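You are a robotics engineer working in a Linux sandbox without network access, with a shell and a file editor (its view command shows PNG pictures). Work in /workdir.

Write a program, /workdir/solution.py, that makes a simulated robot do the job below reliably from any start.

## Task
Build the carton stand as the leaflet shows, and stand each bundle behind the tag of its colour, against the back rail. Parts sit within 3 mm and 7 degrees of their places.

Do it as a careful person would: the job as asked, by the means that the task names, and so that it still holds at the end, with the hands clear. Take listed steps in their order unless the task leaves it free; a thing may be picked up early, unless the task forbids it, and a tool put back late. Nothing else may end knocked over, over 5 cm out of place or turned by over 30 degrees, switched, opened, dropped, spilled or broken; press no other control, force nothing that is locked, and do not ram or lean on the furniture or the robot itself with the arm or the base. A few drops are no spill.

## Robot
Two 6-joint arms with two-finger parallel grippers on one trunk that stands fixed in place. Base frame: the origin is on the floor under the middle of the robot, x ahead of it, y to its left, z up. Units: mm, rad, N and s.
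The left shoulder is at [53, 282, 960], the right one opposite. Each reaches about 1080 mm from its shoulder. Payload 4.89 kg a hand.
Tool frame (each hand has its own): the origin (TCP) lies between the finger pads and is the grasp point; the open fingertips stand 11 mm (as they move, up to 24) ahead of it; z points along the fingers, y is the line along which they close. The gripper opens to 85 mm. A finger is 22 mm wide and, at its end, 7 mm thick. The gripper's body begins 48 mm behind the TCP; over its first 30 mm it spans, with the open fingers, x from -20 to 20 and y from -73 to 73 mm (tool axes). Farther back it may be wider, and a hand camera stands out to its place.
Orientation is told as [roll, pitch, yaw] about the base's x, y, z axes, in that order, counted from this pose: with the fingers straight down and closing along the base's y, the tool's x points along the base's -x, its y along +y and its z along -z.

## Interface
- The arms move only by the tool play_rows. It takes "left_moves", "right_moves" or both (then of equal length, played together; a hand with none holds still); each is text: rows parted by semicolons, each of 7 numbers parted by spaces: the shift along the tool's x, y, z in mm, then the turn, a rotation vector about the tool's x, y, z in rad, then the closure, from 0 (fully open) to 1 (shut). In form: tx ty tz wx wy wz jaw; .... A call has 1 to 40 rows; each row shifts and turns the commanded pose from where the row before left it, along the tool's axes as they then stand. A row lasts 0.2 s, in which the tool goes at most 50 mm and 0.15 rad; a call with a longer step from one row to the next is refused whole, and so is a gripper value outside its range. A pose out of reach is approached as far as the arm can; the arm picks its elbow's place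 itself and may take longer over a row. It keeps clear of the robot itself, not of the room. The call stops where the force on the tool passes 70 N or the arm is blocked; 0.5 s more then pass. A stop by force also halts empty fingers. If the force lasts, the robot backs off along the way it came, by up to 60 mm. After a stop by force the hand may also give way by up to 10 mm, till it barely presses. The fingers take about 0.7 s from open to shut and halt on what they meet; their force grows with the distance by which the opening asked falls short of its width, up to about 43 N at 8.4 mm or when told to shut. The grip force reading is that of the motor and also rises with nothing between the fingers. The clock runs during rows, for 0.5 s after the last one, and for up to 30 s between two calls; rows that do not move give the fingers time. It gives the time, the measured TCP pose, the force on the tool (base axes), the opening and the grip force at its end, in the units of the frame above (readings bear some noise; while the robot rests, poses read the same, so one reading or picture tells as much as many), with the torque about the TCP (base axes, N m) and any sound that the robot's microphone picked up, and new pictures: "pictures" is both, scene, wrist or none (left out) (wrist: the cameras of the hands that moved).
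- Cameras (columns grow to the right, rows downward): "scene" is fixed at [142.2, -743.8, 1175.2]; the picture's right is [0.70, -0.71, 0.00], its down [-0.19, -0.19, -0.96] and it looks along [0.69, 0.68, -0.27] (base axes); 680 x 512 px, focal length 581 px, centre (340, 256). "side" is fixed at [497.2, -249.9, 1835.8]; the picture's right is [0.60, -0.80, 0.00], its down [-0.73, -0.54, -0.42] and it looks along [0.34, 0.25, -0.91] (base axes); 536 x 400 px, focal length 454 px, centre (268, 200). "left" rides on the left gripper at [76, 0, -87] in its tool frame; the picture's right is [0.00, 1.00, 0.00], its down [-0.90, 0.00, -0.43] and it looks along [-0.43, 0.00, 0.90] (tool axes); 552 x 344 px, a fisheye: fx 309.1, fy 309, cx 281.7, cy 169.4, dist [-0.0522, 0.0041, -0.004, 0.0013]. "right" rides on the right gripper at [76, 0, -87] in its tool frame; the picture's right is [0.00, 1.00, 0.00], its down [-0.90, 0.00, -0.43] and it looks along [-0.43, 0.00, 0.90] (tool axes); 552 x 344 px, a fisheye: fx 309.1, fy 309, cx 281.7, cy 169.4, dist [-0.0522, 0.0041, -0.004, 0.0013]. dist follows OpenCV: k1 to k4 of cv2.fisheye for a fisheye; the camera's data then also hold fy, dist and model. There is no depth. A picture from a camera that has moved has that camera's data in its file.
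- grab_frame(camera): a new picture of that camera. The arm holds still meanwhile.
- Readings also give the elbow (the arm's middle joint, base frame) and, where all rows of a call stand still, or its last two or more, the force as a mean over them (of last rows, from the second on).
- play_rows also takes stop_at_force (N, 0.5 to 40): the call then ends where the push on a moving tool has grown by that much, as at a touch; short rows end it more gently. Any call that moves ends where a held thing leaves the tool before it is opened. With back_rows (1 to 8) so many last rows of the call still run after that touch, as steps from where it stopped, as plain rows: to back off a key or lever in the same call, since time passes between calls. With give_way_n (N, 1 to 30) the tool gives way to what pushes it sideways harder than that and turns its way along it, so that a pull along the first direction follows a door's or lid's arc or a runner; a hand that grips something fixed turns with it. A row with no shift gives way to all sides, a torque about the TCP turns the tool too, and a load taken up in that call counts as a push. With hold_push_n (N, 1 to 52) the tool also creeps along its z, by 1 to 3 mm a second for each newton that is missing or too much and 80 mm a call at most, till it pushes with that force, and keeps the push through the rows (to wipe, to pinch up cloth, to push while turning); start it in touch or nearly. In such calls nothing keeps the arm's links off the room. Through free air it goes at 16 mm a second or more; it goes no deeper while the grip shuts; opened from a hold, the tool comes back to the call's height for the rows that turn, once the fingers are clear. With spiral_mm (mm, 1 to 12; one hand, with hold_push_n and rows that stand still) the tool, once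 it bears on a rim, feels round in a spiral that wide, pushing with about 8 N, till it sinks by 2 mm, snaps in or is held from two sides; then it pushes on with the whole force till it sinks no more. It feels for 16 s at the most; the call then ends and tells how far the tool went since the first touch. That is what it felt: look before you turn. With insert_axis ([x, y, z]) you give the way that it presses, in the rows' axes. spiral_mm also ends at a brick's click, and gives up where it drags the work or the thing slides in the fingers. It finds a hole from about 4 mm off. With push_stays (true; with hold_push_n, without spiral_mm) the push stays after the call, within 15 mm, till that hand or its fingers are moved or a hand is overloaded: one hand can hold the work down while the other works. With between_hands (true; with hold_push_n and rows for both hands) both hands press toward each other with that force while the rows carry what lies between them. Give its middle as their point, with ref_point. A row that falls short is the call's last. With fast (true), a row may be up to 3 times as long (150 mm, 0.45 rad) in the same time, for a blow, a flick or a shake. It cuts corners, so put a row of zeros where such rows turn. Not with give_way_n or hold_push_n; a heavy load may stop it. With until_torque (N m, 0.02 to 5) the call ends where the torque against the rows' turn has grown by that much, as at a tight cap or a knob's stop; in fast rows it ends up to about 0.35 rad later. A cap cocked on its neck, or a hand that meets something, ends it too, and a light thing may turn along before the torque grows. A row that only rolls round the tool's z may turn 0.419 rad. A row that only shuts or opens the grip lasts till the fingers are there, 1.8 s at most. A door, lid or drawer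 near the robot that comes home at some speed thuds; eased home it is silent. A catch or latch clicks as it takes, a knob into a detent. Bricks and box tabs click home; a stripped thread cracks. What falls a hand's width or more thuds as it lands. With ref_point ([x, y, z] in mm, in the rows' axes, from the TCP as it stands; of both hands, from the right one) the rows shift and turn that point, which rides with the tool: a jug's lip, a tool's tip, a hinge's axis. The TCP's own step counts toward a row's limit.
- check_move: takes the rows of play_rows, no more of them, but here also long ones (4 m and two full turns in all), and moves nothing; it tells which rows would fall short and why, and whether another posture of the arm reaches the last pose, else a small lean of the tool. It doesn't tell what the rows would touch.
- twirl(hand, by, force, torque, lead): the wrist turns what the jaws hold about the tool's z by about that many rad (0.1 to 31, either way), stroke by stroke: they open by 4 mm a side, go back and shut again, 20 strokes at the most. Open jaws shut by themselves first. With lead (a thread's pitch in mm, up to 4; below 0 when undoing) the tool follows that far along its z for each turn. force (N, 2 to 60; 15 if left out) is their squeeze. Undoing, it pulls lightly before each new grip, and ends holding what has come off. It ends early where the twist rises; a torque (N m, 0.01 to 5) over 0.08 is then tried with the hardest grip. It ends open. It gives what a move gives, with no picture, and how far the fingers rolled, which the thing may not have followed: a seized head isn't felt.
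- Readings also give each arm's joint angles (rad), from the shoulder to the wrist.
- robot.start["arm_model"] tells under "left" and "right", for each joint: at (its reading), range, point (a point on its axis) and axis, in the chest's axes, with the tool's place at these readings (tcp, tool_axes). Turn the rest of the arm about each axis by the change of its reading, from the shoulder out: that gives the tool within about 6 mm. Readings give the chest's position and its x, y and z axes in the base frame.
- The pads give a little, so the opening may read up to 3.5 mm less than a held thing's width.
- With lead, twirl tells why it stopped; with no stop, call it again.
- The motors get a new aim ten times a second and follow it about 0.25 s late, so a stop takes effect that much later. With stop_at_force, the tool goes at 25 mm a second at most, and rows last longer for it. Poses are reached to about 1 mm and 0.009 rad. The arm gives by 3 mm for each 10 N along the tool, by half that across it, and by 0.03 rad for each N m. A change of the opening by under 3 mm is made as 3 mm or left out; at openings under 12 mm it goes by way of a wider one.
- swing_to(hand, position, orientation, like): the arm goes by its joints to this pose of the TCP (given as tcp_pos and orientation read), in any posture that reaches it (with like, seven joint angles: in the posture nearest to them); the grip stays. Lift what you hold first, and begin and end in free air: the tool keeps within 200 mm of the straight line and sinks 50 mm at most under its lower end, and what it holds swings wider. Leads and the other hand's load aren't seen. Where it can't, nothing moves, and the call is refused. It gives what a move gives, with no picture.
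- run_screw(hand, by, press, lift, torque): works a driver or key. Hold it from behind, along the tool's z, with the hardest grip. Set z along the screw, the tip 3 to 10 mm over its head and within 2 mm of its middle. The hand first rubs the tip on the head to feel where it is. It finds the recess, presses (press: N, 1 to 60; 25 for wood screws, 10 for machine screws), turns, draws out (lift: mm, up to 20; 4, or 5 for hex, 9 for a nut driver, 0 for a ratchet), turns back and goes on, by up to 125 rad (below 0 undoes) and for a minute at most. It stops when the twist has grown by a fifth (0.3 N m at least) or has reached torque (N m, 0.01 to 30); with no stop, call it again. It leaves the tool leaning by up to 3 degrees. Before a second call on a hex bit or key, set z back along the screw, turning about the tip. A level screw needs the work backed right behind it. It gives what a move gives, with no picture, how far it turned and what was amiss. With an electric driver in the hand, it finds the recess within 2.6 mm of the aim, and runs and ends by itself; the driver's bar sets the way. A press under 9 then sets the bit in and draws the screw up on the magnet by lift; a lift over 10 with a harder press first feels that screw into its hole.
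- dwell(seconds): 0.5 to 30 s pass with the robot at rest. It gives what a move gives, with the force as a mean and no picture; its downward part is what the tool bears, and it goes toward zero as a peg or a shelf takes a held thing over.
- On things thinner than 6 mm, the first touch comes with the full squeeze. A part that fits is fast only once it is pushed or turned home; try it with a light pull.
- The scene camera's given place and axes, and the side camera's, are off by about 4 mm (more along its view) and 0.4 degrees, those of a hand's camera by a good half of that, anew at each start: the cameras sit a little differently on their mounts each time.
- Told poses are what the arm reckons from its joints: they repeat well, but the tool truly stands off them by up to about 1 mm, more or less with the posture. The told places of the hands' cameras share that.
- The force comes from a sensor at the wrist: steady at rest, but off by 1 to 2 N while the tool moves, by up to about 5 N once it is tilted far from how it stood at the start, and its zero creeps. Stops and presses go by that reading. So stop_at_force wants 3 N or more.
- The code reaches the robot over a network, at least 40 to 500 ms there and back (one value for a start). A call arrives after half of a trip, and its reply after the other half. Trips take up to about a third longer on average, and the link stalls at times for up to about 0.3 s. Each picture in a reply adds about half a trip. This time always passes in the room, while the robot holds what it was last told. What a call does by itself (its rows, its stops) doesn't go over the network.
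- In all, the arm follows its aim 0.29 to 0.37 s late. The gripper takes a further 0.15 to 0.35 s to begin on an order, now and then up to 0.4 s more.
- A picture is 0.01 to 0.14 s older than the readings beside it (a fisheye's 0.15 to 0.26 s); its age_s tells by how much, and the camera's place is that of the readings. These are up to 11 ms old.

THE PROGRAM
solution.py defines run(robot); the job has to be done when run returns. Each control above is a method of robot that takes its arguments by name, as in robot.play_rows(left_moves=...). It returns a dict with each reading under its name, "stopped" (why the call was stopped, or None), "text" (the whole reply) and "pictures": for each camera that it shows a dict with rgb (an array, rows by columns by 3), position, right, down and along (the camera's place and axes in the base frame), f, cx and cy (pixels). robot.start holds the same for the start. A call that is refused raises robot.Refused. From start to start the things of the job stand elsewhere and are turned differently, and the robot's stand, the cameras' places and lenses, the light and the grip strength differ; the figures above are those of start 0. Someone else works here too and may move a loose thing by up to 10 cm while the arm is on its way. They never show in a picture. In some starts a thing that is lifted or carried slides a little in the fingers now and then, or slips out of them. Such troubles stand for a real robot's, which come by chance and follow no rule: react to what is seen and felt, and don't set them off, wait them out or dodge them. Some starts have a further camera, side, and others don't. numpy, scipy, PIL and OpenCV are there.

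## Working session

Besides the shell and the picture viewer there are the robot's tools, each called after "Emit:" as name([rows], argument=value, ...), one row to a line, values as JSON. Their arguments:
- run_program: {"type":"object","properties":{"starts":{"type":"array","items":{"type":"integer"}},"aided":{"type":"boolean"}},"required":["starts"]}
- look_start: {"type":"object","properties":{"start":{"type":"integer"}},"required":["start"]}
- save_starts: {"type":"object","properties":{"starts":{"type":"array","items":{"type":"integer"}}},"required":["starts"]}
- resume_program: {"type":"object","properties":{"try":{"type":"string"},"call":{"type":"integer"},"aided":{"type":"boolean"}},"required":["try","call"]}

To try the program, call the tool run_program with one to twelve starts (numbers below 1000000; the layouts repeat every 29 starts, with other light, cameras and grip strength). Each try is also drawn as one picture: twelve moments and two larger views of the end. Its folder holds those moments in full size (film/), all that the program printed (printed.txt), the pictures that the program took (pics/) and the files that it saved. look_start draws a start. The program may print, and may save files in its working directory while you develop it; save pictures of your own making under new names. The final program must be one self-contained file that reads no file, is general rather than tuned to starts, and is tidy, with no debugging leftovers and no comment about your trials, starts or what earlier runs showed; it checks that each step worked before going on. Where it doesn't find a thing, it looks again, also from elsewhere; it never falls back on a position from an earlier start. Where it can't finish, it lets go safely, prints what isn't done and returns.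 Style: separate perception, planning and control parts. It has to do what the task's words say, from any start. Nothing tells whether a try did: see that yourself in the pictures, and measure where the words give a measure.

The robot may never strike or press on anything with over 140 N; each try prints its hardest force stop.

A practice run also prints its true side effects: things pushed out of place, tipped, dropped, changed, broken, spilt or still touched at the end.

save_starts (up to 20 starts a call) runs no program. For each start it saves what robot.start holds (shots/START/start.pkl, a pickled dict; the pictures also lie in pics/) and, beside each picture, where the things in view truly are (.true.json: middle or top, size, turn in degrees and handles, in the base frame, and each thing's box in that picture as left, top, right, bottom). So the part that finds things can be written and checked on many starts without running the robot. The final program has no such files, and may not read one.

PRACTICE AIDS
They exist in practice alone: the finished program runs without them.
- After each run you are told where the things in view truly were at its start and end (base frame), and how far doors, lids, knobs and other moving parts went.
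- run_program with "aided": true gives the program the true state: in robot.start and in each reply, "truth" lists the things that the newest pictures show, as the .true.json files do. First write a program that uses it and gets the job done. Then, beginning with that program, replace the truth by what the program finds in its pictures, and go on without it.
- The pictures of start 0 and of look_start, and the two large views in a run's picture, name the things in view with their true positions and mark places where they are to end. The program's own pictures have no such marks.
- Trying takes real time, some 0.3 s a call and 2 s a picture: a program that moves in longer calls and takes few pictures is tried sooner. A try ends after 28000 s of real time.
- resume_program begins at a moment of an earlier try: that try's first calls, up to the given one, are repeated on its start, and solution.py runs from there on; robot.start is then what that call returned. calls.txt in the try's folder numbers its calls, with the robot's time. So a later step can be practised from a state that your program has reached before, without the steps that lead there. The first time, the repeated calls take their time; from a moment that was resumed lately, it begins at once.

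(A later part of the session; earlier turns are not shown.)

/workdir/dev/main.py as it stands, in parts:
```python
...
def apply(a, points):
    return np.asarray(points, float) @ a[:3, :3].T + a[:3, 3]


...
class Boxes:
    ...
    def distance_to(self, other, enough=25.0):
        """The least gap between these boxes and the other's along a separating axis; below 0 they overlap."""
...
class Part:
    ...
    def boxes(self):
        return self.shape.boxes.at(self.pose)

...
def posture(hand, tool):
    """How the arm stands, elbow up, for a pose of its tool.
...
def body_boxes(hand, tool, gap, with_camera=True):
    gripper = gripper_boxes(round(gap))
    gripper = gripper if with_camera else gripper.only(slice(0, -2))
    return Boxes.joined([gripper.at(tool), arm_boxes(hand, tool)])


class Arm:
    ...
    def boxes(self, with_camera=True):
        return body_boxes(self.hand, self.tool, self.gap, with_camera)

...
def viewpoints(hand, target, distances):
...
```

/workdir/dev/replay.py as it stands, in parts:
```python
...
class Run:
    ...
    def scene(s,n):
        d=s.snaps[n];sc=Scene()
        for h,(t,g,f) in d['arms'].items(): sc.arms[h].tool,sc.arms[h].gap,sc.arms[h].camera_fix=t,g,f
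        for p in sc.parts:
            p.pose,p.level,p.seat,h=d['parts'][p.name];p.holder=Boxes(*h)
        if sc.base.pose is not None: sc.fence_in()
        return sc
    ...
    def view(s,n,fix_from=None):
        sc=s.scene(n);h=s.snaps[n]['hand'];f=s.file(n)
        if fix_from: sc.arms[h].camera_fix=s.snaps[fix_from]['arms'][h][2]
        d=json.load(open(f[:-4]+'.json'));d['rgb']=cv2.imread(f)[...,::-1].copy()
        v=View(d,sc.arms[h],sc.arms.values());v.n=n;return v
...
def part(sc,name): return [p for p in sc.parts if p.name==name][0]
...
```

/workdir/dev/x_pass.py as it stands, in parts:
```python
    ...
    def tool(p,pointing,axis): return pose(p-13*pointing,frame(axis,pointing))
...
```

```bash
cd /workdir; head -22 runs/012_start0/printed.txt | cut -c1-200; cd dev; cat > t3.py <<'E'
from replay import *
r=Run('011_start0');sc=r.scene(186)
print(sc.arms['left'].tool[:3,3])
L=sc.arms['left']
sc2=r.scene(171)
from main import watching_poses
p=part(sc,'green tag');R=sc.arms['right'];R.tool=r.scene(168).arms['right'].tool;R.lens=r.view(187).lens;L.lens=R.lens
for t in viewpoints('right',apply(p.pose,p.shape.middle/2),(200,260,330)):
    if np.linalg.norm(t[:3,3]-[732.7,-95.3,857.4])<4:
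        print(t,posture('right',t),body_boxes('right',t,29).distance_to(L.boxes(),200),posture('left',L.tool))
E
python t3.py
```

```text
[  1     2s]    play left 3  at [ 641.7  257.4 1095. ] err [-0.1  0.1  0.   0.   0.   0. ] F [ 0.  -0.5 -0.1] gap 7.3 0.0  
[  2     4s]    play right 3  at [ 571.8 -226.6 1084.1] err [0. 0. 0. 0. 0. 0.] F [0.1 0.  0. ] gap 23.5 0.0  
[  3     6s]    play left 3  at [ 641.7  257.4 1095. ] err [-0.1  0.1  0.   0.   0.   0. ] F [ 0.1 -0.1 -0.3] gap 7.3 0.1  
hoop model distance 27.56893834103613 (np.float64(494.3945240248866), np.float64(0.7118647108117888), np.float64(1.4068275415517129)) (np.float64(562.0753513444341), np.float64(0.7176109789990994), np
[  4     9s]    play right 10  at [ 650.2  -93.7 1094.6] err [ 0.2   0.35  0.55  0.09 -0.11  0.23] F [-0.8 -0.9 -0.3] gap 23.5 0.0  
[  5    14s]    play left 18  at [604.9  50.2 968.1] err [-0.1  -0.   -0.08  0.19  0.08  0.02] F [-0.1 -0.9  0.5] gap 7.3 0.0  
every row is in reach
[  6    17s]    play right 14 {'stop_at_force': 6} at [ 650.3  -51.2 1051.8] err [ 0.3   0.42  0.18  0.09 -0.23  0.23] F [-1.  -0.8  0.5] gap 23.5 0.1  
  back 60 model distance 70.83945443269481  | right_elbow: [203.9, -398.0, 1359.0] | right joints allow a turn about the tool's z of: [2.793, -3.142] | chest position: [0.0, 0.1, 960.0] | chest axes: 
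[  7    19s]    play right 5 {'stop_at_force': 6} at [ 650.4  -37.1 1038.2] err [ 0.4   0.38  0.72  0.09 -0.23  0.23] F [-0.8 -1.2  0.2] gap 23.5 0.0  
  back 40 model distance 68.6801310691721  | right_elbow: [213.2, -393.0, 1356.0] | right joints allow a turn about the tool's z of: [2.793, -3.142] | chest position: [0.0, 0.1, 960.0] | chest axes: [
[  8    21s]    play right 5 {'stop_at_force': 6} at [ 649.8  -23.2 1024. ] err [-0.2   0.13  0.67  0.09 -0.23  0.23] F [-0.5 -1.   0.2] gap 23.5 0.0  
  back 20 model distance 48.832206523759965  | right_elbow: [222.9, -388.1, 1351.0] | right joints allow a turn about the tool's z of: [2.793, -3.142] | chest position: [0.0, 0.1, 960.0] | chest axes:
[  9    23s]    play right 3 {'stop_at_force': 6} at [ 650.2  -15.7 1017.2] err [ 0.2   0.56  0.94  0.09 -0.23  0.23] F [-1.2 -1.1  0.5] gap 23.5 0.1  
  back 10 model distance 38.70921859410424  | right_elbow: [227.9, -384.9, 1349.1] | right joints allow a turn about the tool's z of: [2.793, -3.142] | chest position: [0.0, 0.1, 960.0] | chest axes: 
[ 10    24s]    play right 3 {'stop_at_force': 6} at [ 650.7   -9.  1009.8] err [ 0.7   0.19  0.61  0.09 -0.23  0.23] F [-1.3 -0.8  0. ] gap 23.5 0.0  
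  back 0 model distance 28.764667950187107  | right_elbow: [233.9, -381.9, 1346.0] | right joints allow a turn about the tool's z of: [2.793, -3.316] | chest position: [0.0, 0.1, 960.0] | chest axes: 
[ 13    27s]    play right 9  at [ 650.4  -93.6 1094.5] err [ 0.4   0.45  0.45 -0.02  0.11 -0.06] F [-1.2 -0.5 -0.5] gap 23.5 0.1  
[ 14    29s]    play left 3  at [604.9  50.3 968. ] err [-0.06  0.1  -0.15  0.12  0.05  0.01] F [ 0.1 -0.9  0.5] gap 34.3 0.0  
tag model distance 12.06855797817698 (np.float64(546.4650866706003), np.float64(0.7125941018067906), np.float64(1.3947213167835735)) (np.float64(562.0753513444341), np.float64(0.7176109789990994), np.
[ 15    30s]    play right 2  at [ 650.5  -93.5 1094.5] err [ 0.5   0.55  0.45 -0.02  0.11 -0.06] F [-1.1 -0.6 -0.8] gap 23.5 0.1  
[ 16    32s]    play left 5  at [650.1  39.5 991.3] err [ 0.1  -0.1  -0.21  0.19  0.08  0.02] F [-1.   0.1 -0.6] gap 34.3 0.0  
[786.1  -6.7 855. ]
[[ -0.     0.87   0.5  732.12]
 [  0.71  -0.35   0.61 -94.81]
 [  0.71   0.35  -0.61 857.48]
 [  0.     0.     0.     1.  ]] Posture(stretch=np.float64(488.9082613247517), bend=np.float64(0.8202381128395473), roll=np.float64(2.107279144513581), joints=array([[ 344.32, -391.  , 1274.64],
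       [ 546.47, -375.38,  939.15],
       [ 536.69, -248.76,  939.15],
       [ 611.12, -243.01, 1005.68],
       [ 676.12, -163.4 ,  926.07]])) 50.45145181796167 Posture(stretch=np.float64(744.0227697453043), bend=np.float64(0.9999965320735874), roll=np.float64(1.1587271923548033), joints=array([[ 385.76,  285.28, 1197.5 ],
       [ 738.68,  147.47, 1096.9 ],
       [ 692.49,   29.17, 1096.9 ],
       [ 785.64,   -7.2 , 1097.  ],
       [ 785.89,   -6.93,  967.  ]]))
```

```bash
cd /workdir; mkdir -p old; cp -r src old/src_011; grep -n "symmetric\|\.level\|held_width\|in_hand" src/*.py | cut -c1-140 | head -60
```

```text
src/b_kit.py:27:    def __init__(self, kind, tint, boxes, symmetric=True):
src/b_kit.py:28:        self.kind, self.tint, self.boxes, self.symmetric = kind, tint, boxes, symmetric
src/b_kit.py:92:    shape = Shape("base", "yellow", Boxes.spanning(plate, *pins), symmetric=False)
src/b_kit.py:122:    shape = Shape("tag", colour, standing_box(TAG_SIZE), symmetric=False)
src/b_kit.py:143:        self.level = None  # the height of what it rests on
src/c_robot.py:82:        self.held, self.held_width, self.in_hand = None, None, None  # the part, and its pose in the tool frame
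src/c_robot.py:89:        return self.held.shape.boxes.at(self.in_hand) if self.held else Boxes()
src/c_robot.py:121:        level = self.base.level
src/d_perception.py:310:    part.pose, part.level, part.holder = resting(part.shape, where, level), level, holder_at(part, where, level)
src/d_perception.py:317:    result = fit_resting(scene, part, views, part.pose, part.level, STILL, NEAR)
src/d_perception.py:321:        wider = fit_resting(scene, part, views, part.pose, part.level)
src/d_perception.py:324:        note_resting(scene, part, result.pose, part.level)
src/d_perception.py:343:    note_resting(scene, base, best.pose, base.level or best.pose[2, 3] - BASE_THICKNESS)
src/d_perception.py:369:    level = scene.base.level + (HOLDER_FLOOR if shape.kind in HOLDER_PIECES else 0)
src/d_perception.py:407:    note_resting(scene, base, on_bench.pose, base.level)
src/e_planning.py:36:    height = scene.base.level + TALLEST + 120
src/e_planning.py:130:Grip = namedtuple("Grip", "in_hand width cost")
src/e_planning.py:168:    tool = where @ inverse(grip.in_hand)
src/e_planning.py:169:    held_room, lifted = way_out(space, tool, Z, grip.width, least, shape.boxes.at(grip.in_hand))
src/e_planning.py:201:    holding = [(arm.hand, Grip(arm.in_hand, arm.gap, 0)) for arm in scene.arms.values() if arm.held is part]
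src/e_planning.py:206:        out_of_hand = inverse(grip.in_hand)
src/f_control.py:38:            if arm.held and arm.gap < arm.held_width - 3:
src/f_control.py:41:                arm.held.pose = arm.tool @ arm.in_hand
src/g_job.py:34:        if corners is None and not other.held and scene.base.level is not None:
src/g_job.py:90:        heights = self.scene.base.level + TALLEST + np.array([50, 80, 110])
src/g_job.py:125:        free, grasp = correction @ plan.pick.free, part.pose @ inverse(grip.in_hand)
src/g_job.py:133:        arm.held, arm.held_width, arm.in_hand = part, arm.gap, inverse(arm.tool) @ part.pose
src/g_job.py:148:    def measure_in_hand(self, arm):
src/g_job.py:154:        arm.in_hand = inverse(arm.tool) @ arm.held.pose
src/g_job.py:159:        goal = self.scene.base.pose @ place @ inverse(arm.in_hand)
src/g_job.py:179:        put_down = scene.base.pose @ plan.place @ inverse(plan.grip.in_hand)
src/g_job.py:180:        over = inverse(scene.base.pose) @ plan.put.lifted @ plan.grip.in_hand
src/g_job.py:184:            self.measure_in_hand(arm)
src/g_job.py:185:            if not close(put_down, scene.base.pose @ plan.place @ inverse(arm.in_hand), 6, 4 * DEG):
src/g_job.py:189:            driver.move(arm, [(scene.base.pose @ over @ inverse(arm.in_hand), CAREFUL)])
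```

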